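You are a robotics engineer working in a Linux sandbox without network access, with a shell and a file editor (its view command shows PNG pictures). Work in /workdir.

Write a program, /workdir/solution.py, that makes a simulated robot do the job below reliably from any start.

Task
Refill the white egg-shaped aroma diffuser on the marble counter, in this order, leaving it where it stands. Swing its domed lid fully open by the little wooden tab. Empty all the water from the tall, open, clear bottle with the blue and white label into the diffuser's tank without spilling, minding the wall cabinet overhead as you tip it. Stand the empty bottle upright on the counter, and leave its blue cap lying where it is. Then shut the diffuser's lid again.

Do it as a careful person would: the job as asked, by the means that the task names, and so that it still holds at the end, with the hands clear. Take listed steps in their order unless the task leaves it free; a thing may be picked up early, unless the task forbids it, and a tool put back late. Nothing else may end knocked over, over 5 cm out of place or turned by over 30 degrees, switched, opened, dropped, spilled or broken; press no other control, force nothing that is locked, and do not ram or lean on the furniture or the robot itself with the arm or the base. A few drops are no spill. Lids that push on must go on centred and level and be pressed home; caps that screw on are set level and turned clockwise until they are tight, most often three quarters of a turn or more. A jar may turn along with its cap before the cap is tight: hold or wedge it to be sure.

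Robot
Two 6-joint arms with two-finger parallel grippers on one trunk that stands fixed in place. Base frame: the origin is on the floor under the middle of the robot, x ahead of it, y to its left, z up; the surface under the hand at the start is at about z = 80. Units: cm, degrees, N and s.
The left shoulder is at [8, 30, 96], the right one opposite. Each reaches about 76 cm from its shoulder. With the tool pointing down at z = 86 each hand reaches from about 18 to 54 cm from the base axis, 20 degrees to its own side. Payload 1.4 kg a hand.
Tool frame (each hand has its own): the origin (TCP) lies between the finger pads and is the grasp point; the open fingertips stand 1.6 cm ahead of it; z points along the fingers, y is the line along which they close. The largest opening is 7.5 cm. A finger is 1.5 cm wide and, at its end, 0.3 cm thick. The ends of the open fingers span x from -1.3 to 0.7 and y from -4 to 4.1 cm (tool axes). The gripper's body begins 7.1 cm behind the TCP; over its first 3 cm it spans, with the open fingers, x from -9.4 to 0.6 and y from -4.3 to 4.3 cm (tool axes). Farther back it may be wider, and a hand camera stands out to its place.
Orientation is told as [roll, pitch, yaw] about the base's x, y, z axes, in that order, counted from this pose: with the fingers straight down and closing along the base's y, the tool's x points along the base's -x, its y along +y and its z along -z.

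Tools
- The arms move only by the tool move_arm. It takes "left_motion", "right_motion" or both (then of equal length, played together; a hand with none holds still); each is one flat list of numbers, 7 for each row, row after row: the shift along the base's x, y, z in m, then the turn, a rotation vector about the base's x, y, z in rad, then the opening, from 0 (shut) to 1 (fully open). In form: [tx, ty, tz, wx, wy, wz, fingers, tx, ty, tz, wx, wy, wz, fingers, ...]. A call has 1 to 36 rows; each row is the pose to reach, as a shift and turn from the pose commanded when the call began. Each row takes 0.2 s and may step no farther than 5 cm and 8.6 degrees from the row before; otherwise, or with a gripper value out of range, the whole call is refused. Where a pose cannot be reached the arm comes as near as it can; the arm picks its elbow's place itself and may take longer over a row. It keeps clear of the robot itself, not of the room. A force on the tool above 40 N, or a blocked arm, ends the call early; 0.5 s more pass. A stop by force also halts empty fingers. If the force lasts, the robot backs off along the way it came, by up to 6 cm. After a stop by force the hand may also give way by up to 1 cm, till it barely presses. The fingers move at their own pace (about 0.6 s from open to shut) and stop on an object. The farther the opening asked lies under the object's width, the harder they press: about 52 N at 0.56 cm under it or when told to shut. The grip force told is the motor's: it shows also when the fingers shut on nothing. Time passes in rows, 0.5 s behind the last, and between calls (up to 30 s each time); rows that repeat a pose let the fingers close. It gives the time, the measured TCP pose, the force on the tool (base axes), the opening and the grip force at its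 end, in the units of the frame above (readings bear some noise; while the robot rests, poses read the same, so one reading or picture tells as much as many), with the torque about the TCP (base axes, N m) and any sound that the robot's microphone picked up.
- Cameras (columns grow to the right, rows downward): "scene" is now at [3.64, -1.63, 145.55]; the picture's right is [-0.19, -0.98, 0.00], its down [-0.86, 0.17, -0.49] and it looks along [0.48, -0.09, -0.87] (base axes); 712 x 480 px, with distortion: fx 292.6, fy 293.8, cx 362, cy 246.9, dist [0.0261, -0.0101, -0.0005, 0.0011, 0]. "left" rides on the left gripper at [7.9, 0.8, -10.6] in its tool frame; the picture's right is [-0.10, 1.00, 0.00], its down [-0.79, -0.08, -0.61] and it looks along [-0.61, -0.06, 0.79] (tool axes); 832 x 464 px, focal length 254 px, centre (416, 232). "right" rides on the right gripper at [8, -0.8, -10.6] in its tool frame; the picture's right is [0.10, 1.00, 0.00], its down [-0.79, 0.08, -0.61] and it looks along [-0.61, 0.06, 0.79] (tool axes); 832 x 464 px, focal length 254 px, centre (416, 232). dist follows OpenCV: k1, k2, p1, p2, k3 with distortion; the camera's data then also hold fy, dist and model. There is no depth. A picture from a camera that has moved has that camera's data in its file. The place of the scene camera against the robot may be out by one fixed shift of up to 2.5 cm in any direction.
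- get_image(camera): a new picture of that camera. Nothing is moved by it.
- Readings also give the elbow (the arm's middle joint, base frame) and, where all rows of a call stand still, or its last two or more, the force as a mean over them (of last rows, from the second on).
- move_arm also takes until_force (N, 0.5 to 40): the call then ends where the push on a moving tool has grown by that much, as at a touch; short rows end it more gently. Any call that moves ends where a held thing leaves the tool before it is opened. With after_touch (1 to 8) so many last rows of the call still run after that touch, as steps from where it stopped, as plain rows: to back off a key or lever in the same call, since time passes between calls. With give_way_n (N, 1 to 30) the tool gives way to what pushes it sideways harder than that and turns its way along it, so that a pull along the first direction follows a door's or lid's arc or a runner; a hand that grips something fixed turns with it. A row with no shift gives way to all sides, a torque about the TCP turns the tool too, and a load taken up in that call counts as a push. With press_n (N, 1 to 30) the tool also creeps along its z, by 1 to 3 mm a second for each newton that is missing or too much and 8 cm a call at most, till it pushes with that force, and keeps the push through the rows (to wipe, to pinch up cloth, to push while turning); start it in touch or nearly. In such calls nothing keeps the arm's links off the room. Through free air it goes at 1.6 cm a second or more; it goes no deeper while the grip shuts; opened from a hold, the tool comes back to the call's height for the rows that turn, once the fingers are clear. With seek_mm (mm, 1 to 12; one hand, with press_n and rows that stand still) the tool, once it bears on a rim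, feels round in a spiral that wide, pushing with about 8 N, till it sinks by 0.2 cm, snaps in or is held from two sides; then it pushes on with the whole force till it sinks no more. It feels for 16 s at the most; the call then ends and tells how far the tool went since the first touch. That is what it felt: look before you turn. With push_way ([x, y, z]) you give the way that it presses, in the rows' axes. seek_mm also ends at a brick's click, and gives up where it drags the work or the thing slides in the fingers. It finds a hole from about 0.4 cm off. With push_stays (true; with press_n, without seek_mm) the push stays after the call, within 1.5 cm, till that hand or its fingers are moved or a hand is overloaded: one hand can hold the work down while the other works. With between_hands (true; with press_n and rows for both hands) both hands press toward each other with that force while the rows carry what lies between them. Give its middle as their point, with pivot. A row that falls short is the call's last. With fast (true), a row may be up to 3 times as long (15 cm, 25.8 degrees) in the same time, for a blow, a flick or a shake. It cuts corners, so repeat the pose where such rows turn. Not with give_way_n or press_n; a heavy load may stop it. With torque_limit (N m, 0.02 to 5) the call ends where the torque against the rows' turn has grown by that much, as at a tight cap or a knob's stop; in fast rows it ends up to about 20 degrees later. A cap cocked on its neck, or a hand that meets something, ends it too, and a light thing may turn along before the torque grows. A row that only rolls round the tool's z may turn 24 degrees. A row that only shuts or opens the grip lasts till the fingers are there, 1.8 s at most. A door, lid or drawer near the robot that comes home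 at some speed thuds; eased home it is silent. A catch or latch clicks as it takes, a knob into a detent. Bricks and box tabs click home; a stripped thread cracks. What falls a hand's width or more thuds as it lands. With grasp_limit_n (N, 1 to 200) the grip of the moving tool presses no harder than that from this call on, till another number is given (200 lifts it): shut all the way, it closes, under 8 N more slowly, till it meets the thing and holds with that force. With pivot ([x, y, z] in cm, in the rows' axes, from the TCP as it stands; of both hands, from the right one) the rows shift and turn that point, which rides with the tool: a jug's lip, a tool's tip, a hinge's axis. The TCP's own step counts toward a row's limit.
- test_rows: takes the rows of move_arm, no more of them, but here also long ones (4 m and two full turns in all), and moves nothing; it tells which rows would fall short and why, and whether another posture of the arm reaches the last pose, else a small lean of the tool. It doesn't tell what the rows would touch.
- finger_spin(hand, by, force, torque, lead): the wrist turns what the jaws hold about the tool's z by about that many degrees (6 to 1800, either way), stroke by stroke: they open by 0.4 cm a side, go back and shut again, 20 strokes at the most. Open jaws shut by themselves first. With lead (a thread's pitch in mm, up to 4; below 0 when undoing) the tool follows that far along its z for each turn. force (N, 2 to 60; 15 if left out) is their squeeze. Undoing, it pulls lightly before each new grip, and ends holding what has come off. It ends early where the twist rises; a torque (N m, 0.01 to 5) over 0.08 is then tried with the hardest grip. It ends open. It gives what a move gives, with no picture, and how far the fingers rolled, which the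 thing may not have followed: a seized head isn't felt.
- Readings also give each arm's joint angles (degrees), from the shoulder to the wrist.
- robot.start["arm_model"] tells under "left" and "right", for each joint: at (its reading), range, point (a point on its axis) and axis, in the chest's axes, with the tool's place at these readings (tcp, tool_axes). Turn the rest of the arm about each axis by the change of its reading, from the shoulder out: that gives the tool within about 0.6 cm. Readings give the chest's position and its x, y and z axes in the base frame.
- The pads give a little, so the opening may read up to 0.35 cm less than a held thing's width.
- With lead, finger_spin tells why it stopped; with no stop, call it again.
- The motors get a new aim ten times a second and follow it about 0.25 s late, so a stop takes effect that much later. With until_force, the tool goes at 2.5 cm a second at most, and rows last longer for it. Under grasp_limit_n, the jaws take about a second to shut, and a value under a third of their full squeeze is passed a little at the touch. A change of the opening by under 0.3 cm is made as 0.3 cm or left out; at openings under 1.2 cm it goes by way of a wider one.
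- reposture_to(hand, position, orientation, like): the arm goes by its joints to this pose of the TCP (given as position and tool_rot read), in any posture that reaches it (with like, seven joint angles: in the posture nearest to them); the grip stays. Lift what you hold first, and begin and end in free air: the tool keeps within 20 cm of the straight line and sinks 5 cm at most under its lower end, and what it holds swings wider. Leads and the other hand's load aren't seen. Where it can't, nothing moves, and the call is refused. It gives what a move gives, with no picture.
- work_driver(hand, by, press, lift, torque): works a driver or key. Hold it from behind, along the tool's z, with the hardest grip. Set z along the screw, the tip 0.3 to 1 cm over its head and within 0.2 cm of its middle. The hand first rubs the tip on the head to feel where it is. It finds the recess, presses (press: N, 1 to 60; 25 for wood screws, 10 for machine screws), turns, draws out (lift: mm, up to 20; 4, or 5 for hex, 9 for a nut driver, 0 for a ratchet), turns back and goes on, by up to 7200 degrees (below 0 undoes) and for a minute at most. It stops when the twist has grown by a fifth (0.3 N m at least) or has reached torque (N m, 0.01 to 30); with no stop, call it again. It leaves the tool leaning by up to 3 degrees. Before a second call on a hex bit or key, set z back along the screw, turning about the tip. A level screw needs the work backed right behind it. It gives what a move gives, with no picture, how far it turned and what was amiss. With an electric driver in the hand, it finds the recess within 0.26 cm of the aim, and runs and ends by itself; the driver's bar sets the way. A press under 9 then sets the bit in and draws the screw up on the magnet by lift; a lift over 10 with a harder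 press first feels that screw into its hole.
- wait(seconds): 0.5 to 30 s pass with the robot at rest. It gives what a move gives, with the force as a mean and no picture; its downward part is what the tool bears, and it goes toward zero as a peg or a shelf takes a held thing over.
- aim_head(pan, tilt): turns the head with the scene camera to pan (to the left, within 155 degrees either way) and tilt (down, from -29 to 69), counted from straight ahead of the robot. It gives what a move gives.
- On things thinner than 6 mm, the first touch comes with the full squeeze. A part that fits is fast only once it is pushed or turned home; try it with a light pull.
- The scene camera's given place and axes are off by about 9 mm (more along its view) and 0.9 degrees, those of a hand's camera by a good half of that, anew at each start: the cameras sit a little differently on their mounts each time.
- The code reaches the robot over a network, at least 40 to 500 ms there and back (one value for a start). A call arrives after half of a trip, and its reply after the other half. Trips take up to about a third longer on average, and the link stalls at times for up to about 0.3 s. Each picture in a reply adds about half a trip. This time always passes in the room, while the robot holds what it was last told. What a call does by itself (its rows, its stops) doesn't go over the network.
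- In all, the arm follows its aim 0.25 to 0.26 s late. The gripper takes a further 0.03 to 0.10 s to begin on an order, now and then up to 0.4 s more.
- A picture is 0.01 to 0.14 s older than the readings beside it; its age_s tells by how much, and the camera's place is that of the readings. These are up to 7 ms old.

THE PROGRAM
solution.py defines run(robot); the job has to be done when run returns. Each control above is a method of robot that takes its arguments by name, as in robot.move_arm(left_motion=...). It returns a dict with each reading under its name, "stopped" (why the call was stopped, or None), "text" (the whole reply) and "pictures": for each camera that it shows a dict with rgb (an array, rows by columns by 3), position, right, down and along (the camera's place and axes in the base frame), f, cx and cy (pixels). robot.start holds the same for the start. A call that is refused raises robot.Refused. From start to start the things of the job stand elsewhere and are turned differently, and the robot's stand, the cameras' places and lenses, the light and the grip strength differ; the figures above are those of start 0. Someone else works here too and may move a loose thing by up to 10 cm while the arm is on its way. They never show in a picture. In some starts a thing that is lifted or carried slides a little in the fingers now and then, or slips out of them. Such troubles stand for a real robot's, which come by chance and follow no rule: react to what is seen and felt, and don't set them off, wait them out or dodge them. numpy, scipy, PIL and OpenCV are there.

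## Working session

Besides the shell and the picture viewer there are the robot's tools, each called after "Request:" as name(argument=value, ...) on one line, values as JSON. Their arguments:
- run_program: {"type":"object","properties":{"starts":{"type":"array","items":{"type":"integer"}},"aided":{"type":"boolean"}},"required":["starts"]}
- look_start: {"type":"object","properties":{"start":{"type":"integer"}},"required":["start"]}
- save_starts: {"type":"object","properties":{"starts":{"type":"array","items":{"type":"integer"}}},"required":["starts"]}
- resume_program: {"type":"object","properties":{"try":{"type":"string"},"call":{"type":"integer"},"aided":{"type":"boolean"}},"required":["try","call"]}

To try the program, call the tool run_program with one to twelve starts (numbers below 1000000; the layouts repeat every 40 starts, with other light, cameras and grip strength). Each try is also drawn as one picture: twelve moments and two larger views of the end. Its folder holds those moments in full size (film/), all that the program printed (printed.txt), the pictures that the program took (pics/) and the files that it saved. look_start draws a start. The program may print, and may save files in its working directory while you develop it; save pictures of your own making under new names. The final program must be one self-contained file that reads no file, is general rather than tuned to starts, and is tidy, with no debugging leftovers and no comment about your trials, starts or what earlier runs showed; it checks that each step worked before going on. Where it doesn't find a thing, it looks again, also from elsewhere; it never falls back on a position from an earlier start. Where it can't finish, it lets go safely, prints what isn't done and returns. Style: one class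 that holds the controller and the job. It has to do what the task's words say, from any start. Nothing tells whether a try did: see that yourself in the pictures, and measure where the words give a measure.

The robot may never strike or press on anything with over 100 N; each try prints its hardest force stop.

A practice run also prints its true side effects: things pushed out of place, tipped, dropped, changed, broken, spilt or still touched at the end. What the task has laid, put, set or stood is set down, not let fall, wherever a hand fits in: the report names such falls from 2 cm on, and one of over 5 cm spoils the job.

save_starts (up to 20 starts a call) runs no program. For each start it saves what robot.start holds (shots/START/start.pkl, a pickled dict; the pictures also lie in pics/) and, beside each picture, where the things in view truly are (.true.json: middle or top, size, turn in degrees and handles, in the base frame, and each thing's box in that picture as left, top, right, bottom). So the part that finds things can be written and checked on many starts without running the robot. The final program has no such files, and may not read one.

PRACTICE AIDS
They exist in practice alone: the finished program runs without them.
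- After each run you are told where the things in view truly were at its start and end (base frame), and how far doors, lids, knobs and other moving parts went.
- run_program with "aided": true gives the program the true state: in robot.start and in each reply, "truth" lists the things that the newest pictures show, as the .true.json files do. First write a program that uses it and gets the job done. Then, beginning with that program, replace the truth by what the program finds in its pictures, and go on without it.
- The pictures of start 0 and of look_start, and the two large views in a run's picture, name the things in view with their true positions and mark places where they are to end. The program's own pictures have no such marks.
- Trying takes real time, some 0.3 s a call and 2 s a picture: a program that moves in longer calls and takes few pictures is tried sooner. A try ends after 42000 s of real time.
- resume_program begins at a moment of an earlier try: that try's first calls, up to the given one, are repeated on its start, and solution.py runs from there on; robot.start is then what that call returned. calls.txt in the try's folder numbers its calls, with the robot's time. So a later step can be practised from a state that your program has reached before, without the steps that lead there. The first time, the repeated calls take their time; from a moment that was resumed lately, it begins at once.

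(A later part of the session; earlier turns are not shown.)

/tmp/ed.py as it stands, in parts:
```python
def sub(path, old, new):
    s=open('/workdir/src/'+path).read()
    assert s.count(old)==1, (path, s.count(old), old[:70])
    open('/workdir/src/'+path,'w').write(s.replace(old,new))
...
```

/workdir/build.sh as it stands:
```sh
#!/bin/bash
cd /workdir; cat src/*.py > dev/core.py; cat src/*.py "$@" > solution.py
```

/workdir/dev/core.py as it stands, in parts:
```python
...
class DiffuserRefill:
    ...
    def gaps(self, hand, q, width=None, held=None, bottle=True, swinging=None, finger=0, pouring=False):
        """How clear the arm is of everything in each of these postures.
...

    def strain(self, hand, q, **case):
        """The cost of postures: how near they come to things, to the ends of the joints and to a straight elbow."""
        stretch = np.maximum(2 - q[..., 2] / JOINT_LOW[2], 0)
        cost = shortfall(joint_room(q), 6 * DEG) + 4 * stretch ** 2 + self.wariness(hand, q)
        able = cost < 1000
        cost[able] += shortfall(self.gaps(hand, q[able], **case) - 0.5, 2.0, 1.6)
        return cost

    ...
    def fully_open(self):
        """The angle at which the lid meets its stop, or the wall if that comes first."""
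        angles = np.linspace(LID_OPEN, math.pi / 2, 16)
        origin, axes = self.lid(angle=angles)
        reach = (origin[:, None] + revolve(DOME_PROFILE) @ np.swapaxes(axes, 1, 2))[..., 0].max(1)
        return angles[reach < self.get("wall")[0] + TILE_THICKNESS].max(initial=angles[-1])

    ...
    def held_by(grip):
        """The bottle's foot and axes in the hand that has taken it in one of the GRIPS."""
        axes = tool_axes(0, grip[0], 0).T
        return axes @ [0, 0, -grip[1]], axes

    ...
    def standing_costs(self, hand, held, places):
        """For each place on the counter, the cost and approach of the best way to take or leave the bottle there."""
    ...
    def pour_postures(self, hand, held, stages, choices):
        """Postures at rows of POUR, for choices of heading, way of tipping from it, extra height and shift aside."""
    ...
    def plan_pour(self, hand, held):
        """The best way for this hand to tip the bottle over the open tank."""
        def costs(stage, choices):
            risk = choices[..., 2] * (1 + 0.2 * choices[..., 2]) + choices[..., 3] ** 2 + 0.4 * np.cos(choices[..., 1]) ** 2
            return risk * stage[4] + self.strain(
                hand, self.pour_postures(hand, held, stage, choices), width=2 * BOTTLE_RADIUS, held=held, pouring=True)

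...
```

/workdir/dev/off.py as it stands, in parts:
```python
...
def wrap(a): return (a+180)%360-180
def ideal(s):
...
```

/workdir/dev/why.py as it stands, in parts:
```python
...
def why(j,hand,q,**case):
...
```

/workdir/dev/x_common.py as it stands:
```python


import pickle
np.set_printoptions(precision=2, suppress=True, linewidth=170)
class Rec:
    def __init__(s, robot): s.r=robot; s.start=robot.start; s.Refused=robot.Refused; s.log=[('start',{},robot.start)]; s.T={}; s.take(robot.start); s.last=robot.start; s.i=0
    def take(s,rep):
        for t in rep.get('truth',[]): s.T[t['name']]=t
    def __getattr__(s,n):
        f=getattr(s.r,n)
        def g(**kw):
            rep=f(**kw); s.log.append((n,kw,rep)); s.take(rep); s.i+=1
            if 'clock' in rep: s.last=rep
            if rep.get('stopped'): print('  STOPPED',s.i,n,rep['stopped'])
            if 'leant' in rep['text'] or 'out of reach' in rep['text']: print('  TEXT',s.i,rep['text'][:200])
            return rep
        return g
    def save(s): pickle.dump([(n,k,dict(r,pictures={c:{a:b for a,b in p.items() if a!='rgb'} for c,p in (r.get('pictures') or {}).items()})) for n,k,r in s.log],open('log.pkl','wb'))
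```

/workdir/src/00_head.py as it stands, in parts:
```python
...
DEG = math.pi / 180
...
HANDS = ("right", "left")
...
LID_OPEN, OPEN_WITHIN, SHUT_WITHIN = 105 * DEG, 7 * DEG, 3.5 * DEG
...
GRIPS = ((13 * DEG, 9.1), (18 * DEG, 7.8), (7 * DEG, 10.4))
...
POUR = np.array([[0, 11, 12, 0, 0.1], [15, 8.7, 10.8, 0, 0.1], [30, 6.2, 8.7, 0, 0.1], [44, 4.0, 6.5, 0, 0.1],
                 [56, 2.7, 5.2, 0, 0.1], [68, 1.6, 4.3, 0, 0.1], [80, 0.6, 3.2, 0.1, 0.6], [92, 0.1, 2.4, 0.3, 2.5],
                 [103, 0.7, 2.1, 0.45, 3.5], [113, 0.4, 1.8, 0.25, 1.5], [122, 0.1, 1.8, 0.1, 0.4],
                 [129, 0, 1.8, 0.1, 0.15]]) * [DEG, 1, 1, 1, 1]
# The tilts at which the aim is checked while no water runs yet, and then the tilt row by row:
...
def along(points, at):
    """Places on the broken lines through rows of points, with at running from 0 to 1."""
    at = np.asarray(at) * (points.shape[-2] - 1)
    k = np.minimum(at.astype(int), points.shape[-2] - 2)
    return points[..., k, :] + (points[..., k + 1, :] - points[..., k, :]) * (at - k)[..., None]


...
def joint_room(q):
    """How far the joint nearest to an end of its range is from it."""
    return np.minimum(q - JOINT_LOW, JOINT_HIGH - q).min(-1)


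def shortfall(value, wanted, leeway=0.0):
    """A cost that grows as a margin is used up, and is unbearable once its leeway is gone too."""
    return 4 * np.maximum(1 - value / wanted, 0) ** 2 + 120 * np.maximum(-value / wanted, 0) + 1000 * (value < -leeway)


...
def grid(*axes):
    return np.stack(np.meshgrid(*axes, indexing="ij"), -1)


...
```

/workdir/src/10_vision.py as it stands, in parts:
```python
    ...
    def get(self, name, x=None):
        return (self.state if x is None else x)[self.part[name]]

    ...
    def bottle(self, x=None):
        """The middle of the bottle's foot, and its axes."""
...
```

View /workdir/v/a.png

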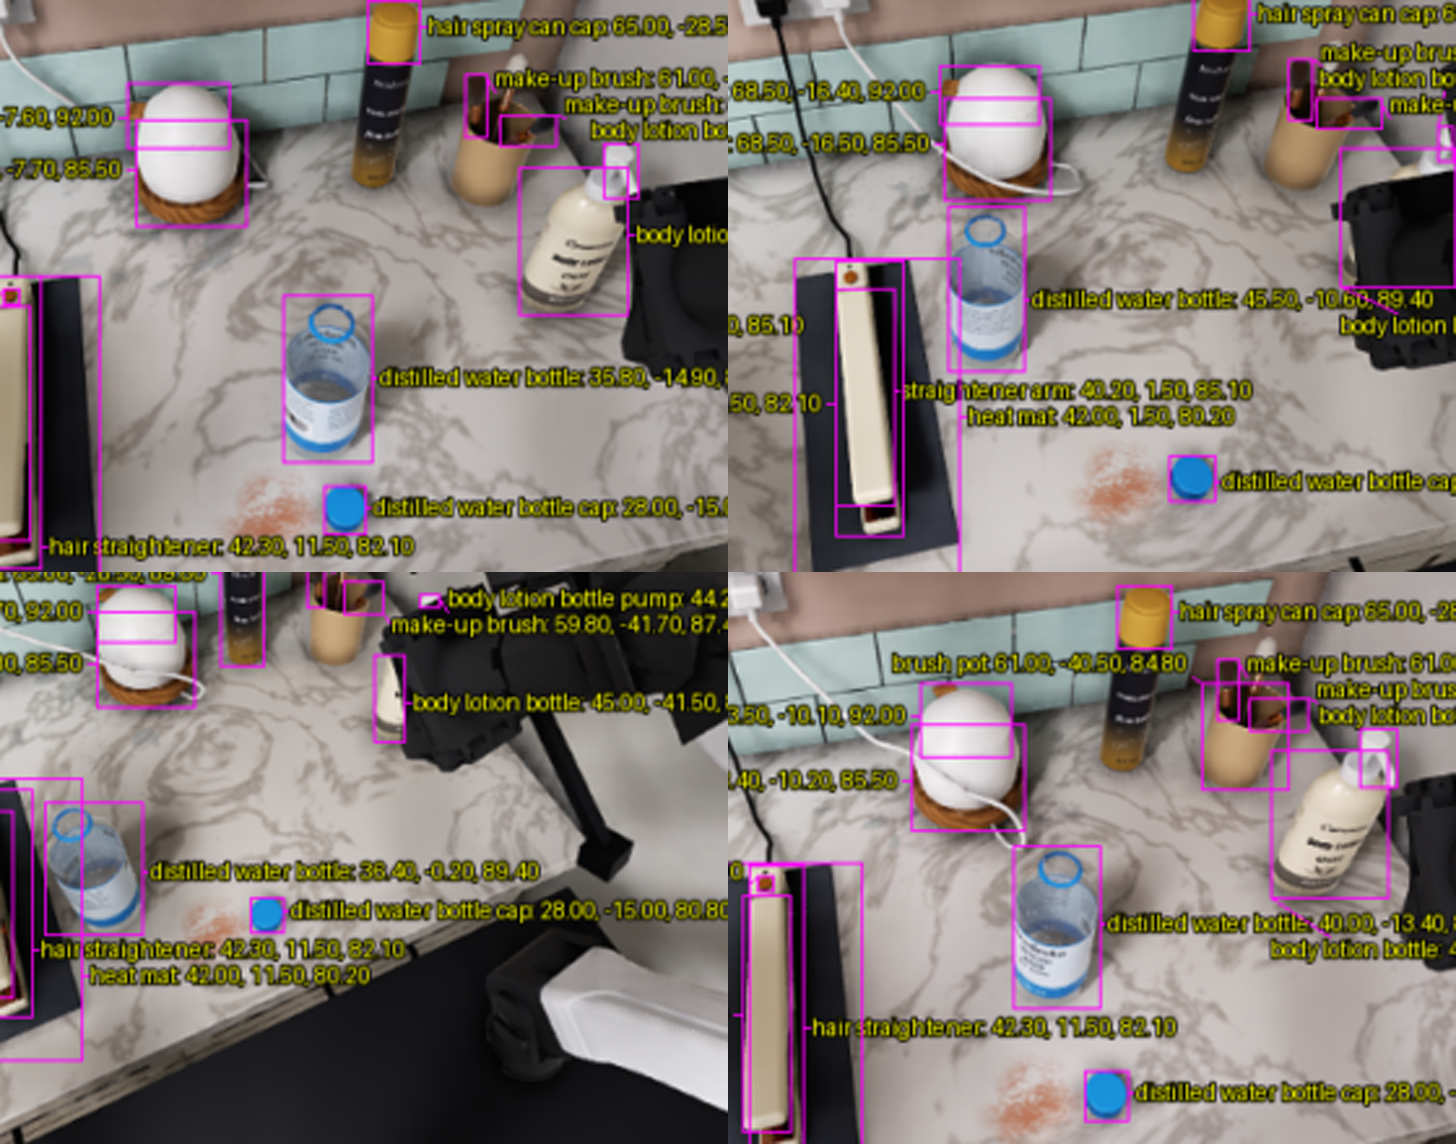

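```bash
cd /workdir; cat dev/why.py; cat > dev/q3.py <<'E'
from why import *
for s in map(int,sys.argv[1:]):
    j,T=ideal(s); print('==',s,'D',j.get('diffuser')[:2],'wall',j.get('wall'),'tab %d'%wrap(j.get('diffuser')[5]/DEG))
    j.state[j.part['lid']]=LID_OPEN
    ch=grid(np.radians(np.arange(-110,111,5)),np.radians(np.arange(-140,141,5)),[0],[-1.6,-.8,0,.8,1.6]).reshape(-1,4)
    for h in HANDS:
      for g in GRIPS:
       for back,up in((0,0),(1.5,0),(0,1.5)):
        held=j.held_by(g); case=dict(width=6.8,held=held,pouring=True)
        P=POUR+[0,back,up,0,0]
        Q=[j.pour_postures(h,held,P[i],ch) for i in (7,8)]
        ok=np.all([joint_room(q)>1*DEG for q in Q],0)
        if not ok.any(): continue
        G=np.min([j.gaps(h,q[ok],**case) for q in Q],0); k=G.argmax()
        if G[k]>-1.5: print('  ',h[0],round(g[0]/DEG),back,up,(ch[ok][k]/[DEG,DEG,1,1]).round(1),'%.1f'%G[k],[why(j,h,q[ok][k],**case) for q in Q])
E
cd dev; python3 q3.py 1 11 28 33 25 7
```

```text
from off import *
import core
def why(j,hand,q,**case):
    "which ball and which obstacle limit a posture"
    keep=core.np.minimum; got=[]
    class Spy:
        def __getattr__(s,n): return getattr(np,n)
        class minimum:
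            def __new__(c,*a): return keep(*a)
            @staticmethod
            def reduce(d): got.append(np.array(d)); return keep.reduce(d)
    core.np=Spy(); g=j.gaps(hand,q,**case); core.np=np
    r=j.spheres(j.arm(hand,q),0,case.get('held'))[1]; d=got[-1]-r; a,b=np.unravel_index(d.argmin(),d.shape); room=np.minimum(q-JOINT_LOW,JOINT_HIGH-q)
    return '%.1f %s/%d j%d:%.0f'%(g,'counter side wall cabinet slab shoulder clutter other diffuser bot|lid x'.split()[a],b,room.argmin()+1,room.min()/DEG)
if __name__=='__main__':
  for s in (18,15):
    j,T=ideal(s); held=j.held_by(GRIPS[1])
    for hd in range(-28,80,12): print(s,hd,[why(j,'right',j.beside('right',held,j.bottle()[0],about(2,hd*DEG),sh),width=7.5,bottle=False) for sh in (0,.5,1)])
  j,T=ideal(13); p=j.plan_swing(LID_OPEN,0,False)
  print([why(j,'right',q,width=0,swinging=a,bottle=False) for q,a in zip(j.swing_postures(p,p.angles),p.angles)][:3])
  for a in (100,95): print(a,j.plan_swing(a*DEG,0,False).cost)
== 1 D [ 68.6 -16.1] wall [75.] tab 66
   r 13 0 0 [  5.  -70.    0.   -1.6] -0.8 ['-0.8 clutter/49 j6:30', '-0.5 diffuser/22 j6:18']
   r 13 1.5 0 [ 20.  -80.    0.   -1.6] -0.2 ['-0.2 diffuser/23 j6:28', '-0.2 diffuser/23 j6:16']
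   r 13 0 1.5 [-15. -45.   0.   0.] -0.0 ['-0.0 clutter/49 j3:22', '0.0 diffuser/22 j3:17']
   r 18 0 0 [-10.  -45.    0.   -0.8] -0.5 ['-0.5 diffuser/22 j3:22', '-0.4 diffuser/22 j3:15']
   r 18 1.5 0 [-20.  -40.    0.   -1.6] -0.0 ['-0.0 clutter/49 j3:23', '0.2 diffuser/32 j3:19']
   r 18 0 1.5 [-25.  -40.    0.   -1.6] 0.3 ['0.3 diffuser/22 j3:19', '0.3 diffuser/22 j3:16']
   r 7 0 0 [-10.  -55.    0.   -1.6] -0.8 ['-0.8 diffuser/22 j6:33', '-0.7 diffuser/23 j6:25']
   r 7 1.5 0 [  0.  -65.    0.   -1.6] -0.4 ['-0.4 clutter/49 j6:30', '-0.3 diffuser/23 j6:20']
   r 7 0 1.5 [  0.  -50.    0.    1.6] -0.2 ['-0.1 diffuser/22 j3:21', '-0.2 diffuser/22 j3:12']
   l 7 1.5 0 [-55.   85.    0.    1.6] -1.3 ['-1.3 bot|lid/49 j3:7', '-1.3 bot|lid/49 j3:7']
== 11 D [ 65.8 -13.9] wall [75.] tab 36
   r 13 0 0 [-40.  -35.    0.    0.8] -0.4 ['-0.4 clutter/48 j3:11', '-0.4 diffuser/32 j3:15']
   r 13 1.5 0 [-35.  -35.    0.    0.8] -0.2 ['0.2 diffuser/21 j3:12', '-0.2 diffuser/32 j3:13']
   r 13 0 1.5 [-45.  -35.    0.    0.8] 0.2 ['0.3 clutter/47 j3:3', '0.2 diffuser/32 j3:12']
   r 18 0 0 [-35.  -35.    0.    0.8] -0.3 ['0.0 clutter/48 j3:7', '-0.3 diffuser/32 j3:9']
   r 18 1.5 0 [-35.  -35.    0.    0.8] 0.1 ['0.3 clutter/48 j3:9', '0.1 diffuser/32 j3:12']
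   r 18 0 1.5 [-35.  -40.    0.    1.6] 0.2 ['0.4 clutter/48 j3:15', '0.2 diffuser/32 j6:17']
   r 7 0 0 [-35.  -35.    0.    1.6] -0.4 ['-0.4 clutter/48 j3:3', '-0.1 diffuser/32 j3:2']
   r 7 1.5 0 [-35.  -35.    0.    1.6] -0.3 ['-0.3 clutter/48 j3:5', '0.2 diffuser/32 j3:5']
   r 7 0 1.5 [-25.  -40.    0.    1.6] 0.0 ['0.1 diffuser/21 j3:19', '0.0 diffuser/22 j3:16']
   l 13 0 0 [-45.  -70.    0.   -0.8] -1.1 ['-1.1 wall/46 j3:12', '-1.1 wall/46 j3:13']
   l 13 1.5 0 [  0.  -85.    0.   -1.6] -0.8 ['-0.8 diffuser/23 j3:10', '-0.8 diffuser/23 j3:11']
   l 13 0 1.5 [-25. -85.   0.   0.] -0.9 ['-0.9 clutter/46 j3:19', '-0.6 diffuser/21 j6:13']
   l 18 0 0 [-40.  -75.    0.   -0.8] -1.1 ['-1.1 wall/46 j3:14', '-1.1 wall/46 j3:15']
   l 18 1.5 0 [  0.  -85.    0.   -1.6] -0.3 ['-0.3 diffuser/22 j3:1', '-0.1 diffuser/22 j3:5']
   l 18 0 1.5 [-15.  -80.    0.   -1.6] -0.7 ['-0.7 clutter/46 j3:3', '0.1 diffuser/31 j3:5']
   l 7 0 0 [-30.  -85.    0.   -0.8] -1.1 ['-1.1 wall/46 j6:25', '-1.1 wall/46 j6:14']
   l 7 1.5 0 [  10.  -100.     0.    -1.6] -1.1 ['-1.1 diffuser/21 j6:13', '-0.9 diffuser/24 j6:2']
   l 7 0 1.5 [-20.  -85.    0.    1.6] -0.8 ['-0.8 clutter/46 j3:9', '-0.8 diffuser/21 j3:9']
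== 28 D [66.8 -7.7] wall [75.] tab 73
   r 13 0 0 [-45.  -40.    0.   -1.6] 1.9 ['1.9 diffuser/21 j6:10', '1.9 diffuser/22 j6:4']
   r 13 1.5 0 [-35.  -45.    0.   -1.6] 2.1 ['2.1 diffuser/21 j6:14', '2.1 diffuser/32 j6:7']
   r 13 0 1.5 [-40.  -45.    0.   -0.8] 2.3 ['2.5 diffuser/22 j6:11', '2.3 diffuser/32 j6:4']
   r 18 0 0 [-40.  -40.    0.   -1.6] 1.6 ['1.6 diffuser/21 j6:14', '1.6 diffuser/32 j6:8']
   r 18 1.5 0 [-45.  -40.    0.   -1.6] 2.1 ['2.1 diffuser/21 j6:9', '2.3 diffuser/33 j6:2']
   r 18 0 1.5 [-40.  -45.    0.   -1.6] 2.4 ['2.4 diffuser/21 j6:11', '2.4 diffuser/33 j6:4']
   r 7 0 0 [-45. -40.   0.   0.] 1.5 ['1.8 diffuser/22 j3:1', '1.5 diffuser/33 j6:4']
   r 7 1.5 0 [-45.  -40.    0.   -1.6] 2.3 ['2.6 diffuser/22 j6:8', '2.3 diffuser/33 j6:3']
   r 7 0 1.5 [-40. -45.   0.   0.] 1.9 ['2.0 diffuser/22 j6:11', '1.9 diffuser/22 j6:4']
   l 13 0 0 [-30.  -65.    0.   -1.6] 0.8 ['0.8 diffuser/21 j3:18', '1.0 diffuser/21 j3:15']
   l 13 1.5 0 [-25.  -65.    0.   -1.6] 1.2 ['1.2 diffuser/21 j3:18', '1.5 diffuser/21 j3:14']
   l 13 0 1.5 [-30.  -65.    0.   -1.6] 1.1 ['1.1 diffuser/21 j3:15', '1.2 clutter/46 j3:12']
   l 18 0 0 [-30.  -65.    0.   -1.6] 0.3 ['0.3 diffuser/21 j3:11', '0.7 diffuser/21 j3:9']
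   l 18 1.5 0 [-25.  -65.    0.   -1.6] 1.0 ['1.0 diffuser/21 j3:11', '1.2 diffuser/38 j3:7']
   l 18 0 1.5 [-30.  -65.    0.   -1.6] 0.7 ['0.7 diffuser/21 j3:7', '1.0 diffuser/21 j3:5']
   l 7 0 0 [-30.  -65.    0.   -1.6] 1.3 ['1.5 clutter/46 j3:25', '1.3 clutter/46 j3:21']
   l 7 1.5 0 [-20.  -65.    0.   -1.6] 1.7 ['1.7 diffuser/22 j3:17', '1.7 diffuser/32 j3:9']
   l 7 0 1.5 [-25.  -65.    0.   -1.6] 1.5 ['1.5 diffuser/22 j3:14', '1.8 diffuser/22 j3:7']
== 33 D [ 63.4 -10.2] wall [75.] tab 13
   r 13 0 0 [75.  35.   0.  -1.6] -0.2 ['-0.2 clutter/46 j3:15', '-0.2 clutter/46 j6:18']
   r 13 1.5 0 [75.  35.   0.  -1.6] -0.1 ['-0.1 wall/46 j3:15', '-0.1 wall/46 j6:16']
   r 13 0 1.5 [-45.  -35.    0.    1.6] 0.2 ['0.3 diffuser/32 j3:8', '0.2 diffuser/32 j6:10']
   r 18 0 0 [75.  35.   0.  -1.6] -0.2 ['-0.2 clutter/46 j3:14', '-0.2 clutter/46 j6:17']
   r 18 1.5 0 [75.  35.   0.  -1.6] -0.1 ['-0.1 wall/46 j3:13', '-0.1 wall/46 j6:16']
   r 18 0 1.5 [-45.  -35.    0.    1.6] 0.4 ['0.4 clutter/48 j3:7', '0.5 diffuser/32 j6:10']
   r 7 0 0 [75.  35.   0.  -1.6] -0.4 ['-0.2 diffuser/20 j3:17', '-0.4 diffuser/32 j6:18']
   r 7 1.5 0 [75.  35.   0.  -1.6] -0.2 ['-0.1 wall/46 j3:16', '-0.2 diffuser/32 j6:16']
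   r 7 0 1.5 [-50.  -35.    0.    1.6] 0.0 ['0.0 clutter/48 j3:3', '0.0 diffuser/32 j6:6']
   l 13 0 0 [-15.  -85.    0.   -0.8] -1.5 ['-1.5 diffuser/21 j6:27', '-1.3 diffuser/23 j6:14']
   l 13 1.5 0 [-15.  -80.    0.   -0.8] -1.1 ['-1.1 clutter/48 j6:32', '-1.0 diffuser/23 j6:19']
   l 13 0 1.5 [  0. -95.   0.   0.] -1.2 ['-1.2 diffuser/22 j6:19', '-1.2 diffuser/21 j6:6']
   l 18 0 0 [-20.  -80.    0.   -1.6] -1.1 ['-1.1 diffuser/22 j6:31', '-0.8 diffuser/23 j6:17']
   l 18 1.5 0 [-15.  -80.    0.   -1.6] -0.7 ['-0.7 diffuser/23 j5:29', '-0.7 diffuser/23 j6:18']
   l 18 0 1.5 [-10.  -90.    0.   -0.8] -0.9 ['-0.9 diffuser/21 j6:23', '-0.7 diffuser/21 j6:9']
   l 7 1.5 0 [-45.  -55.    0.   -1.6] -1.2 ['-1.2 clutter/48 j3:22', '-1.1 diffuser/23 j3:16']
   l 7 0 1.5 [-45.  -60.    0.   -1.6] -1.4 ['-1.4 diffuser/22 j3:30', '-1.4 diffuser/23 j3:27']
== 25 D [ 62.1 -15.1] wall [75.] tab -59
   r 13 0 0 [50.  30.   0.   1.6] 0.1 ['0.3 diffuser/20 j4:28', '0.1 diffuser/24 j4:18']
   r 13 1.5 0 [25.  50.   0.   0.8] 0.5 ['0.5 diffuser/24 j5:43', '0.6 diffuser/24 j5:35']
   r 13 0 1.5 [50.  30.   0.   1.6] 0.5 ['0.6 clutter/48 j4:24', '0.5 diffuser/24 j3:14']
   r 18 0 0 [30.  50.   0.   1.6] 0.4 ['0.4 diffuser/24 j5:41', '0.5 diffuser/24 j5:33']
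   r 18 1.5 0 [25.  50.   0.   1.6] 0.8 ['0.8 diffuser/32 j5:39', '0.8 diffuser/32 j5:30']
   r 18 0 1.5 [25.  55.   0.   1.6] 0.6 ['0.6 clutter/48 j5:39', '0.6 clutter/48 j5:32']
   r 7 0 0 [35.  35.   0.  -0.8] 0.1 ['0.1 clutter/48 j3:26', '0.1 clutter/48 j3:6']
   r 7 1.5 0 [45.  30.   0.   0.8] 0.5 ['0.6 diffuser/20 j4:29', '0.5 diffuser/24 j4:18']
   r 7 0 1.5 [15.  50.   0.  -1.6] 0.1 ['0.1 diffuser/32 j5:42', '0.1 diffuser/32 j3:34']
   l 13 0 0 [ 0.  80.   0.   1.6] -0.4 ['-0.4 diffuser/24 j6:18', '-0.2 diffuser/24 j6:8']
   l 13 1.5 0 [ 5.  75.   0.   1.6] 0.0 ['0.0 diffuser/24 j3:4', '0.3 diffuser/31 j6:5']
   l 13 0 1.5 [ 5.  80.   0.   1.6] -0.4 ['-0.4 clutter/47 j3:8', '-0.4 clutter/47 j6:7']
   l 18 0 0 [ 5.  75.   0.   1.6] -0.4 ['-0.4 diffuser/20 j3:10', '-0.4 diffuser/31 j6:6']
   l 18 1.5 0 [ 0.  75.   0.   1.6] 0.1 ['0.1 diffuser/31 j3:11', '0.1 diffuser/31 j6:7']
   l 18 0 1.5 [ 0.  75.   0.   1.6] -0.2 ['-0.2 diffuser/31 j6:16', '-0.2 diffuser/31 j6:7']
   l 7 0 0 [10.  75.   0.   1.6] -0.4 ['-0.4 clutter/47 j3:5', '-0.4 clutter/47 j6:2']
   l 7 1.5 0 [ 5.  75.   0.   1.6] 0.2 ['0.2 diffuser/23 j3:8', '0.2 diffuser/23 j6:4']
   l 7 0 1.5 [ 5.  80.   0.   1.6] -0.4 ['-0.4 clutter/47 j3:11', '-0.4 clutter/47 j6:6']
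== 7 D [ 67.6 -10. ] wall [75.] tab -96
   r 13 0 0 [-5.  65.   0.   1.6] 0.8 ['0.8 diffuser/20 j3:20', '1.0 diffuser/20 j3:6']
   r 13 1.5 0 [-5.  65.   0.   1.6] 1.2 ['1.2 diffuser/20 j5:21', '1.5 diffuser/32 j5:16']
   r 13 0 1.5 [-10.   70.    0.    1.6] 0.8 ['0.8 diffuser/20 j5:17', '1.0 diffuser/20 j5:12']
   r 18 0 0 [ 0.  65.   0.   1.6] 0.3 ['0.3 diffuser/20 j5:20', '0.5 clutter/46 j5:14']
   r 18 1.5 0 [-5.  65.   0.   1.6] 1.0 ['1.0 diffuser/20 j5:18', '1.5 diffuser/20 j3:10']
   r 18 0 1.5 [ 0.  65.   0.   1.6] 0.5 ['0.5 clutter/46 j5:20', '0.5 clutter/46 j5:14']
   r 7 0 0 [ 0.  65.   0.   1.6] 0.5 ['0.5 clutter/46 j5:28', '0.5 clutter/46 j5:23']
   r 7 1.5 0 [ 0.  60.   0.   1.6] 1.5 ['1.6 diffuser/24 j5:29', '1.5 diffuser/32 j3:18']
   r 7 0 1.5 [-5.  65.   0.   0.8] 0.8 ['0.8 diffuser/24 j5:25', '1.1 diffuser/24 j3:16']
   l 13 0 0 [ 0.  60.   0.   1.6] 1.0 ['1.1 diffuser/20 j3:2', '1.0 diffuser/32 j3:8']
   l 13 1.5 0 [-10.   65.    0.    1.6] 1.2 ['1.2 diffuser/20 j3:19', '1.5 diffuser/32 j6:14']
   l 13 0 1.5 [-5.  65.   0.   1.6] 1.1 ['1.1 diffuser/20 j3:15', '1.3 diffuser/20 j6:12']
   l 18 0 0 [-15.   65.    0.    1.6] 0.3 ['0.3 diffuser/20 j3:12', '0.7 diffuser/20 j3:14']
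   l 18 1.5 0 [-15.   65.    0.    1.6] 1.0 ['1.0 diffuser/20 j3:14', '1.2 diffuser/32 j6:16']
   l 18 0 1.5 [-10.   65.    0.    1.6] 0.7 ['0.7 diffuser/20 j3:9', '1.0 diffuser/20 j3:13']
   l 7 0 0 [ 5.  60.   0.   1.6] 0.5 ['0.5 clutter/46 j3:5', '0.5 clutter/46 j6:9']
   l 7 1.5 0 [ 0.  60.   0.   1.6] 1.5 ['1.6 diffuser/24 j3:8', '1.5 diffuser/32 j6:12']
   l 7 0 1.5 [-5.  65.   0.   0.8] 0.8 ['0.8 diffuser/24 j3:12', '1.1 diffuser/24 j6:12']
```

```bash
cd /workdir; which gcc cc g++ clang; python3 -c "import numba" ; for r in 021_start22 021_start9 021_start26 021_start33 023_start1 023_start24 023_start25 023_start38 023_start13 023_start15 023_start19 023_start18 023_start33; do echo "== $r"; grep -E "pour [rl] (6|7|8|12)|plan .* \[\[.*\], \[.*\], \[.*\], \[" runs/$r/notes.txt | sed 's/lid.* D /D /; s/ w 6.*miss/ miss/' | cut -c1-190; done; grep -A4 "^POUR" runs/023_start1/solution.py runs/021_start22/solution.py | cut -c27-; grep -A14 "def pour_postures" runs/023_start1/solution.py
```

```text
== 021_start22
[71] pour r 68 D [65.0, -13.2, 85.5] 0 / [ 65.5 -13.2] B [64.8, -2.7, 93.6] 66 / [65.3 -2.6 93.6] 68 miss [-0.1 -0.3 -0.2] 
[73] pour r 127 D [65.0, -13.2, 85.5] 0 / [ 65.5 -13.2] B [62.3, -7.1, 100.8] 123 / [ 62.4  -7.1 100.8] 126 miss [ 0.5 -0.1  1.2] 
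== 021_start9
[69] pour l 68 D [58.1, -16.4, 85.5] 0 / [ 58.5 -16.6] B [51.3, -24.4, 93.8] 67 / [ 51.6 -24.8  93.7] 68 miss [ 0.1  0.1 -0.1] 
[71] pour l 127 D [58.1, -16.4, 85.5] 0 / [ 58.5 -16.6] B [52.7, -20.8, 100.7] 125 / [ 53.3 -21.3 101. ] 127 miss [ 0.3 -0.   1.3] 
== 021_start26
[112] pour r 68 D [48.6, -16.8, 85.5] 0 / [ 48.9 -17. ] B [43.5, -7.6, 93.6] 66 / [43.5 -7.6 93.5] 68 miss [-0.  -0.1 -0.3] 
[114] pour r 127 D [48.6, -16.8, 85.5] 0 / [ 48.9 -17. ] B [44.5, -12.3, 99.7] 123 / [ 44.1 -12.4  99.8] 126 miss [ 0.7 -0.1  0.2] 
== 021_start33
[86] pour r 68 D [63.0, -10.0, 85.5] 0 / [ 63.2 -10.1] B [65.4, 0.8, 95.9] 67 / [65.   0.9 95.9] 68 miss [0.  0.1 0.3] 
[88] pour r 127 D [63.0, -10.0, 85.5] 0 / [ 63.2 -10.1] B [62.7, -1.8, 106.5] 125 / [ 62.1  -2.2 107. ] 126 miss [ 0.5 -0.2  1.3] 
== 023_start1
[214] plan  5.0 [[-20.0, -50.0, 4.0, 0.0], [-34.7, -44.2, 3.2, -0.1], [-28.8, -44.2, 4.1, 0.2], [-10.0, -50.0, 6.0, 0.8]]
[226] pour r 68 D [68.0, -16.0, 85.5] 0 / [ 67.8 -16.2] B [66.5, -5.5, 94.9] 69 / [65.6 -5.3 95.4] 68 miss [-0.1  0.2  0.1] 
[228] pour r 127 D [68.0, -16.0, 85.5] 0 / [ 67.8 -16.2] B [66.1, -9.2, 106.0] 130 / [ 65.2  -9.7 106.6] 130 miss [ 0.1 -0.1  0.8] 
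== 023_start24
[90] plan  3.8 [[30.0, 40.0, 0.0, 0.8], [50.6, 59.4, 0.8, 0.8], [60.0, 50.0, 1.2, 0.8], [80.0, 30.0, 4.0, 0.0]]
[100] pour r 68 D [64.5, -11.2, 85.5] 0 / [ 64.4 -11.7] B [66.9, -21.0, 93.1] 67 / [ 66.8 -21.8  93.4] 68 miss [-0.   0.1 -0.2] 
[102] pour r 127 D [64.5, -11.2, 85.5] 0 / [ 64.4 -11.7] B [67.5, -17.1, 104.3] 128 / [ 67.3 -17.7 104.5] 130 miss [0.3 0.2 0.7] 
== 023_start25
[94] plan  5.5 [[30.0, 30.0, 1.0, 0.0], [30.0, 40.0, 4.0, 0.0], [30.0, 40.0, 4.0, 0.0], [40.0, 50.0, 6.0, 0.0]]
[104] pour r 68 D [62.3, -14.5, 85.5] 0 / [ 62.1 -14.6] B [56.9, -23.8, 98.0] 66 / [ 56.9 -23.8  97.6] 67 miss [ 0.3  0.3 -0. ] 
[106] pour r 127 D [62.3, -14.5, 85.5] 0 / [ 62.1 -14.6] B [61.9, -20.9, 106.8] 130 / [ 62.  -21.5 106.6] 130 miss [-0.1 -0.   0.5] 
== 023_start38
[92] plan  2.3 [[-50.0, -60.0, 1.0, 0.0], [-50.0, -60.0, 2.7, -0.1], [-50.0, -60.0, 2.4, -0.3], [-50.0, -60.0, 2.2, -0.8]]
[103] pour l 68 D [59.8, -13.3, 85.8] 3 / [ 59.5 -13.7] B [64.2, -3.5, 94.2] 67 / [63.6 -3.4 94.8] 68 miss [ 0.1 -0.1 -0.3] 
[105] pour l 127 D [59.7, -13.3, 85.8] 3 / [ 59.5 -13.7] B [62.2, -6.4, 102.7] 129 / [ 61.4  -6.7 103.3] 130 miss [0.1 0.  1. ] 
== 023_start13
[90] plan  1.2 [[-20.0, -50.0, 1.0, 0.0], [-20.0, -50.0, 2.2, 0.0], [-20.0, -50.0, 1.7, 0.0], [-20.0, -50.0, 1.0, 0.0]]
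[104] pour r 68 D [72.7, -21.2, 85.5] 0 / [ 72.8 -21. ] B [69.2, -11.1, 94.9] 67 / [ 69.3 -11.   94.9] 67 miss [ 0.1 -0.2  0.1] 
[106] pour r 127 D [72.6, -21.1, 85.5] 0 / [ 72.8 -21. ] B [70.9, -14.9, 101.2] 130 / [ 70.8 -14.7 101.1] 130 miss [ 0.3 -0.1  0.2] 
== 023_start15
[90] plan  2.0 [[-10.0, -50.0, 1.0, 0.0], [-10.0, -50.0, 2.7, -0.1], [-10.0, -50.0, 2.8, -0.2], [-10.0, -50.0, 4.0, -0.8]]
[99] pour r 68 D [69.0, -20.2, 85.5] 0 / [ 69.4 -20.3] B [64.3, -10.7, 94.7] 67 / [ 64.1 -11.1  94.8] 67 miss [ 0.1 -0.1 -0.3] 
[101] pour r 127 D [69.0, -20.2, 85.5] 0 / [ 69.4 -20.3] B [65.6, -14.3, 104.3] 129 / [ 65.3 -14.8 104.6] 130 miss [-0.  -0.   0.7] 
== 023_start19
[116] plan  3.2 [[40.0, 100.0, 2.2, 0.0], [50.0, 80.0, 4.0, 0.0], [50.0, 80.0, 4.0, 0.0], [60.0, 100.0, 4.0, 0.0]]
[129] pour r 68 D [56.7, -7.4, 85.5] 0 / [56.6 -7.4] B [64.0, -15.3, 97.2] 68 / [ 63.7 -15.8  97.4] 68 miss [-0.1  0.2 -0.3] 
[131] pour r 127 D [56.7, -7.4, 85.5] 0 / [56.6 -7.4] B [63.1, -9.2, 104.9] 132 / [ 62.8  -9.9 105. ] 132 miss [-0.3 -0.   1. ] 
== 023_start18
[87] plan  1.5 [[30.0, 60.0, 4.0, 0.0], [30.0, 60.0, 2.2, 0.0], [30.0, 60.0, 1.7, 0.0], [30.0, 60.0, 1.0, 0.0]]
[99] pour r 68 D [71.8, -6.0, 85.5] 0 / [72.3 -6. ] B [71.6, -16.7, 95.0] 66 / [ 72.4 -16.4  94.8] 68 miss [ 0.   0.3 -0.2] 
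[101] pour r 127 D [71.8, -6.0, 85.5] 0 / [72.3 -6. ] B [71.4, -13.2, 101.7] 129 / [ 72.4 -12.6 101.8] 130 miss [-0.   0.1  0.8] 
== 023_start33
[165] plan  7.0 [[30.0, 40.0, 4.0, 0.8], [10.0, 60.0, 6.0, 0.0], [10.0, 60.0, 6.0, 0.0], [20.0, 60.0, 6.0, -1.6]]
[175] pour r 68 D [64.5, -8.6, 85.5] 0 / [65.  -8.3] B [61.5, -18.8, 97.1] 68 / [ 61.3 -18.4  97.5] 67 miss [ 0.1  0.2 -0.1] 
[177] pour r 127 D [64.5, -8.6, 85.5] 0 / [65.  -8.3] B [65.6, -15.7, 106.4] 130 / [ 65.3 -15.2 106.7] 129 miss [-0.1  0.1  0.9] 
y:POUR = np.array([[0, 11, 12], [15, 8.5, 10.8], [30, 5.5, 8.7], [44, 2.8, 6.2], [56, 1.5, 4.2], [68, 1.1, 3.0],
y-                 [80, 1.1, 2.3], [92, 1.15, 2.0], [104, 1.7, 2.0], [116, 1.0, 2.0], [130, 0.3, 2.0]]) * [DEG, 1, 1]
y-# The tilts at which the aim is checked while no water runs yet, and then the tilt row by row:
y-# in one brisk sweep, as a thin stream splashes.
y-DRY_TILTS = np.radians([44, 68])

py:POUR = np.array([[0, 11, 12], [15, 8.5, 10.8], [30, 5.5, 8.7], [44, 2.8, 6.2], [56, 1.6, 4.2], [68, 1.3, 3.0],
py-                 [80, 1.3, 2.3], [92, 1.3, 2.0], [104, 1.2, 2.0], [116, 0.8, 2.0], [127, 0.4, 2.0]]) * [DEG, 1, 1]
py-# The tilts at which the aim is checked while no water runs yet, and then the tilt row by row:
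py-# in one brisk sweep, as a thin stream splashes.
py-DRY_TILTS = np.radians([44, 68])
    def pour_postures(self, hand, held, stages, choices):
        """Postures at rows of POUR, for choices of heading, way of tipping from it, extra height and shift aside."""
        tilt, short, height = np.moveaxis(stages, -1, 0)
        heading, side, extra, aside = np.moveaxis(choices, -1, 0)
        toward = about(2, heading + side)
        tipped = toward @ about(1, tilt)
        origin, axes = self.diffuser()
        # The stream carries the farther, the longer it falls.
        offset = np.stack([-short * np.sqrt(1 + extra / height), aside, height + extra], -1)
        lip = origin + axes @ (BODY_PROFILE[-1, 1] * UP) + rotate(toward, offset)
        return self.holding(hand, held, lip - tipped @ LIP, tipped @ about(2, -side))

    def plan_pour(self, hand, held):
        """The best way for this hand to tip the bottle over the open tank."""
        def costs(stage, choices):which: no gcc in (/usr/local/sbin:/usr/local/bin:/usr/sbin:/usr/bin:/sbin:/bin)
which: no cc in (/usr/local/sbin:/usr/local/bin:/usr/sbin:/usr/bin:/sbin:/bin)
which: no g++ in (/usr/local/sbin:/usr/local/bin:/usr/sbin:/usr/bin:/sbin:/bin)
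which: no clang in (/usr/local/sbin:/usr/local/bin:/usr/sbin:/usr/bin:/sbin:/bin)
Traceback (most recent call last):
  File "<string>", line 1, in <module>
    import numba
ModuleNotFoundError: No module named 'numba'
```

```bash
cd /workdir; cp -r src src_028; cat dev/ed.py; cat > dev/e1.py <<'E'
from ed import *
sub(H,"""                 [103, 0.7, 2.1, 0.45, 3.5], [113, 0.4, 1.8, 0.25, 1.5], [122, 0.1, 1.8, 0.1, 0.4],
                 [129, 0, 1.8, 0.1, 0.15]]) * [DEG, 1, 1, 1, 1]""",
"""                 [102, 0.7, 2.1, 0.45, 4], [109, 0.5, 1.9, 0.35, 2.5], [115, 0.35, 1.8, 0.2, 0.8], [120, 0.15, 1.8, 0.1, 0.3],
                 [125, 0.05, 1.8, 0.1, 0.15], [129, 0, 1.8, 0.1, 0.1]]) * [DEG, 1, 1, 1, 1]""")
sub(H,"[92, 0.1, 2.4, 0.3, 2.5]","[92, 0.1, 2.4, 0.3, 3.5]")
sub(P,"""        cost[able] += shortfall(self.gaps(hand, q[able], **case) - 0.5, 2.0, 1.6)
""","""        cost[able] += shortfall(self.gaps(hand, q[able], **case) - least, 2.5 - least, 1.6)
""")
sub(P,"def strain(self, hand, q, **case):","def strain(self, hand, q, least=0.5, **case):")
sub(P,"hand, self.pour_postures(hand, held, stage, choices), width","hand, self.pour_postures(hand, held, stage, choices), least=-0.6, width")
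E
cd dev; python3 e1.py && cd .. && ./build.sh dev/x_common.py dev/x3.py; cat > dev/q4.py <<'E'
from why import *
for s in map(int,sys.argv[1:]):
    t=time.time(); j,T=ideal(s); out='%2d %4d'%(s,wrap(j.get('diffuser')[5]/DEG))
    j.state[j.part['lid']]=j.fully_open(); R=[]
    for h in HANDS:
      for g in GRIPS:
        held=j.held_by(g); (c,),(hd,)=j.standing_costs(h,held,j.bottle()[0][None,:2])
        if c<50: p=j.plan_pour(h,held); R.append((p.cost+c,c,p,g,h))
    _,c,p,g,h=min(R,key=lambda r:r[0]); held=j.held_by(g); case=dict(width=6.8,held=held,pouring=True)
    at=np.linspace(0,1,53); Q=j.pour_postures(h,held,along(POUR,at),along(p.choices,at)); G=j.gaps(h,Q,**case); k=G.argmin()
    out+=' %s g%d %.0f+%.1f h%d..%d s%d..%d e%s a%.1f | @%d %s room %.0f'%(h[0],round(g[0]/DEG),c,p.cost,*(p.choices[[7,-1],0]/DEG).round(),*(p.choices[[7,-1],1]/DEG).round(),p.choices[7:,2].round(1),np.abs(p.choices[7:10,3]).max(),along(POUR,at)[k,0]/DEG,why(j,h,Q[k],**case),joint_room(Q).min()/DEG)
    print(out,flush=True)
E
cd dev; export OMP_NUM_THREADS=1 OPENBLAS_NUM_THREADS=1; python3 q4.py $(seq 0 19) > ../v/1.txt & python3 q4.py $(seq 20 39) > ../v/2.txt; wait; cat ../v/1.txt ../v/2.txt
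```

```text
def sub(path, old, new):
    s=open('/workdir/src/'+path).read()
    assert s.count(old)==1, (path, s.count(old), old[:70])
    open('/workdir/src/'+path,'w').write(s.replace(old,new))
H,V,M,P,J='00_head.py','10_vision.py','20_motion.py','30_plan.py','40_job.py'
def cut(path, a, b, new):
    s=open('/workdir/src/'+path).read()
    assert s.count(a)==1,(s.count(a),a); i=s.index(a); k=s.index(b,i) if b else len(s)
    open('/workdir/src/'+path,'w').write(s[:i]+new+s[k:])
 0 -127 r g13 2+0.5 h6..-10 s-40..-40 e[0.  0.  0.1 0.2 0.4 0.7 1. ] a0.0 | @109 1.7 diffuser/21 j4:17 room 8
 1   66 r g18 2+2.8 h0..-10 s-52..-50 e[0.2 0.  0.2 1.  2.3 4.  6. ] a0.0 | @123 -0.8 diffuser/31 j6:9 room 7
 2  113 r g13 3+0.7 h-16..-30 s-40..-40 e[0.1 0.2 0.4 0.9 1.7 2.8 4. ] a0.0 | @116 1.4 diffuser/37 j6:19 room 7
 3 -149 r g13 3+0.4 h-20..-20 s-30..-30 e[0. 0. 0. 0. 0. 0. 0.] a0.0 | @129 2.3 diffuser/20 j5:23 room 11
 4  118 r g13 3+1.1 h9..-10 s-48..-50 e[0.1 0.2 0.5 1.  1.8 2.8 4. ] a0.0 | @92 0.9 diffuser/38 j3:13 room 3
 5  -68 r g13 2+1.6 h32..40 s52..50 e[0.  0.1 0.3 0.8 1.6 2.7 4. ] a0.1 | @102 -0.5 clutter/46 j6:30 room 9
 6   77 r g13 2+1.3 h-39..-40 s-30..-30 e[0.  0.2 0.6 1.3 2.3 3.2 4. ] a0.0 | @118 0.0 diffuser/32 j6:9 room 8
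 7  -96 r g13 2+2.4 h-10..0 s68..70 e[0.4 0.4 0.5 1.  1.7 2.8 4. ] a1.0 | @92 -0.1 diffuser/20 j5:18 room 4
 8 -172 l g13 2+0.8 h-10..-10 s50..50 e[0.1 0.2 0.4 0.6 0.8 0.9 1. ] a0.2 | @102 1.0 diffuser/20 j3:26 room 8
 9 -158 r g13 2+0.4 h51..60 s30..30 e[0. 0. 0. 0. 0. 0. 0.] a0.0 | @129 1.8 diffuser/21 j5:24 room 21
10  -76 r g13 3+1.9 h26..20 s58..60 e[0.1 0.2 0.5 0.8 1.2 1.7 2.2] a0.2 | @129 -0.4 diffuser/31 j3:8 room 8
11   36 r g18 3+3.4 h-33..-30 s-46..-40 e[0.4 0.4 1.2 2.3 3.4 3.9 4. ] a0.0 | @102 -0.4 diffuser/32 j6:9 room 2
12  -23 r g18 3+2.1 h70..100 s20..10 e[0.  0.  0.  0.  1.  2.2 2.2] a0.0 | @59 -0.7 clutter/34 j4:25 room 8
13  146 r g13 2+1.0 h-26..-20 s-50..-50 e[0.1 0.2 0.4 0.6 0.8 0.9 1. ] a0.3 | @102 1.0 diffuser/21 j3:20 room 4
14  174 r g13 3+0.4 h-32..-40 s-30..-30 e[0. 0. 0. 0. 0. 0. 0.] a0.1 | @129 2.3 diffuser/20 j6:17 room 11
15   98 r g18 10+0.9 h-36..-30 s-40..-40 e[0.1 0.2 0.4 0.7 1.1 1.7 2.2] a0.2 | @126 0.3 diffuser/32 j6:11 room 10
16  -80 r g13 3+1.9 h2..20 s58..60 e[0.1 0.2 0.4 0.9 1.7 2.8 4. ] a0.2 | @115 -0.2 clutter/46 j5:20 room 6
17  -81 r g13 2+0.9 h44..50 s40..50 e[0.1 0.2 0.4 0.7 1.1 1.7 2.2] a0.1 | @109 0.7 diffuser/37 j5:36 room 7
18  -88 r g13 6+1.7 h36..30 s60..60 e[0.3 0.2 0.1 0.  0.  0.  0. ] a0.5 | @102 0.0 diffuser/20 j3:22 room 1
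19   12 r g18 3+2.2 h93..100 s35..20 e[0.1 0.2 0.4 0.7 1.1 1.7 2.2] a0.3 | @80 0.0 diffuser/32 j6:16 room 8
20 -102 r g13 2+0.8 h50..40 s50..50 e[0.1 0.2 0.4 0.6 0.8 0.9 1. ] a0.1 | @102 1.0 diffuser/20 j6:25 room 14
21 -128 r g13 2+0.8 h9..0 s-46..-50 e[0.1 0.2 0.4 0.6 0.8 0.9 1. ] a0.0 | @109 1.2 diffuser/21 j3:28 room 14
22  165 r g13 3+0.5 h-10..-20 s-40..-40 e[0.  0.  0.1 0.2 0.4 0.7 1. ] a0.1 | @62 1.4 clutter/46 j3:51 room 19
23  -90 r g13 2+0.7 h48..50 s40..50 e[0.  0.  0.1 0.2 0.4 0.7 1. ] a0.0 | @109 0.7 diffuser/38 j5:37 room 6
24  -40 r g13 2+2.3 h50..60 s50..40 e[0.  0.  0.  1.  2.2 4.  4. ] a0.0 | @85 -1.3 clutter/46 j6:43 room 5
25  -59 r g13 2+2.5 h30..60 s38..40 e[0.  0.  0.2 1.  2.3 4.  6. ] a0.7 | @121 -0.7 clutter/47 j3:27 room 6
26 -170 r g13 2+0.4 h-40..-40 s-30..-30 e[0. 0. 0. 0. 0. 0. 0.] a0.0 | @11 2.1 clutter/34 j5:15 room 5
27   11 r g18 3+2.5 h-67..-60 s-23..-20 e[0.4 0.1 0.  0.1 0.3 0.7 1. ] a0.3 | @102 -0.1 diffuser/21 j6:8 room 8
28   73 r g13 3+2.3 h-30..-10 s-50..-50 e[0.  0.  0.3 1.1 2.4 4.1 6. ] a0.0 | @126 -0.5 diffuser/31 j6:4 room 1
29  -82 r g13 2+1.9 h7..20 s60..60 e[0.4 0.4 0.5 1.  1.7 2.8 4. ] a0.5 | @107 -0.0 clutter/46 j3:17 room 14
30 -110 r g13 3+0.5 h48..60 s40..40 e[0.  0.  0.1 0.2 0.4 0.7 1. ] a0.0 | @109 1.7 diffuser/20 j6:26 room 5
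31 -172 r g13 2+0.5 h-28..-40 s-30..-30 e[0. 0. 0. 0. 0. 0. 0.] a0.0 | @65 1.8 clutter/46 j3:41 room 8
32 -180 l g13 2+1.8 h-23..-30 s60..60 e[0.3 0.2 0.1 0.  0.  0.  0. ] a0.5 | @102 0.0 diffuser/20 j3:21 room 1
33   13 r g18 3+4.4 h-46..-40 s-38..-30 e[1.3 0.6 0.2 0.  0.  0.  0. ] a0.7 | @97 -0.7 diffuser/32 j6:10 room 7
34  158 r g13 2+0.6 h0..-20 s-40..-40 e[0.  0.  0.1 0.2 0.4 0.7 1. ] a0.0 | @71 1.3 clutter/46 j3:42 room 13
35  134 r g13 3+0.8 h-2..-10 s-50..-50 e[0.1 0.2 0.4 0.6 0.8 0.9 1. ] a0.0 | @102 1.0 diffuser/21 j3:30 room 4
36  -98 r g13 3+0.8 h34..40 s50..50 e[0.1 0.2 0.4 0.6 0.8 0.9 1. ] a0.0 | @102 1.0 diffuser/20 j3:29 room 12
37 -169 r g13 2+0.5 h-18..-20 s-40..-40 e[0.  0.  0.1 0.2 0.4 0.7 1. ] a0.0 | @109 1.7 diffuser/21 j6:27 room 15
38   55 r g13 2+1.6 h-55..-60 s-20..-20 e[0.1 0.2 0.5 1.3 2.3 3.3 4. ] a0.3 | @122 0.4 diffuser/32 j6:10 room 8
39  -76 r g13 2+0.8 h46..70 s40..40 e[0.1 0.2 0.4 0.7 1.1 1.7 2.2] a0.1 | @112 0.9 diffuser/37 j6:32 room 6
```

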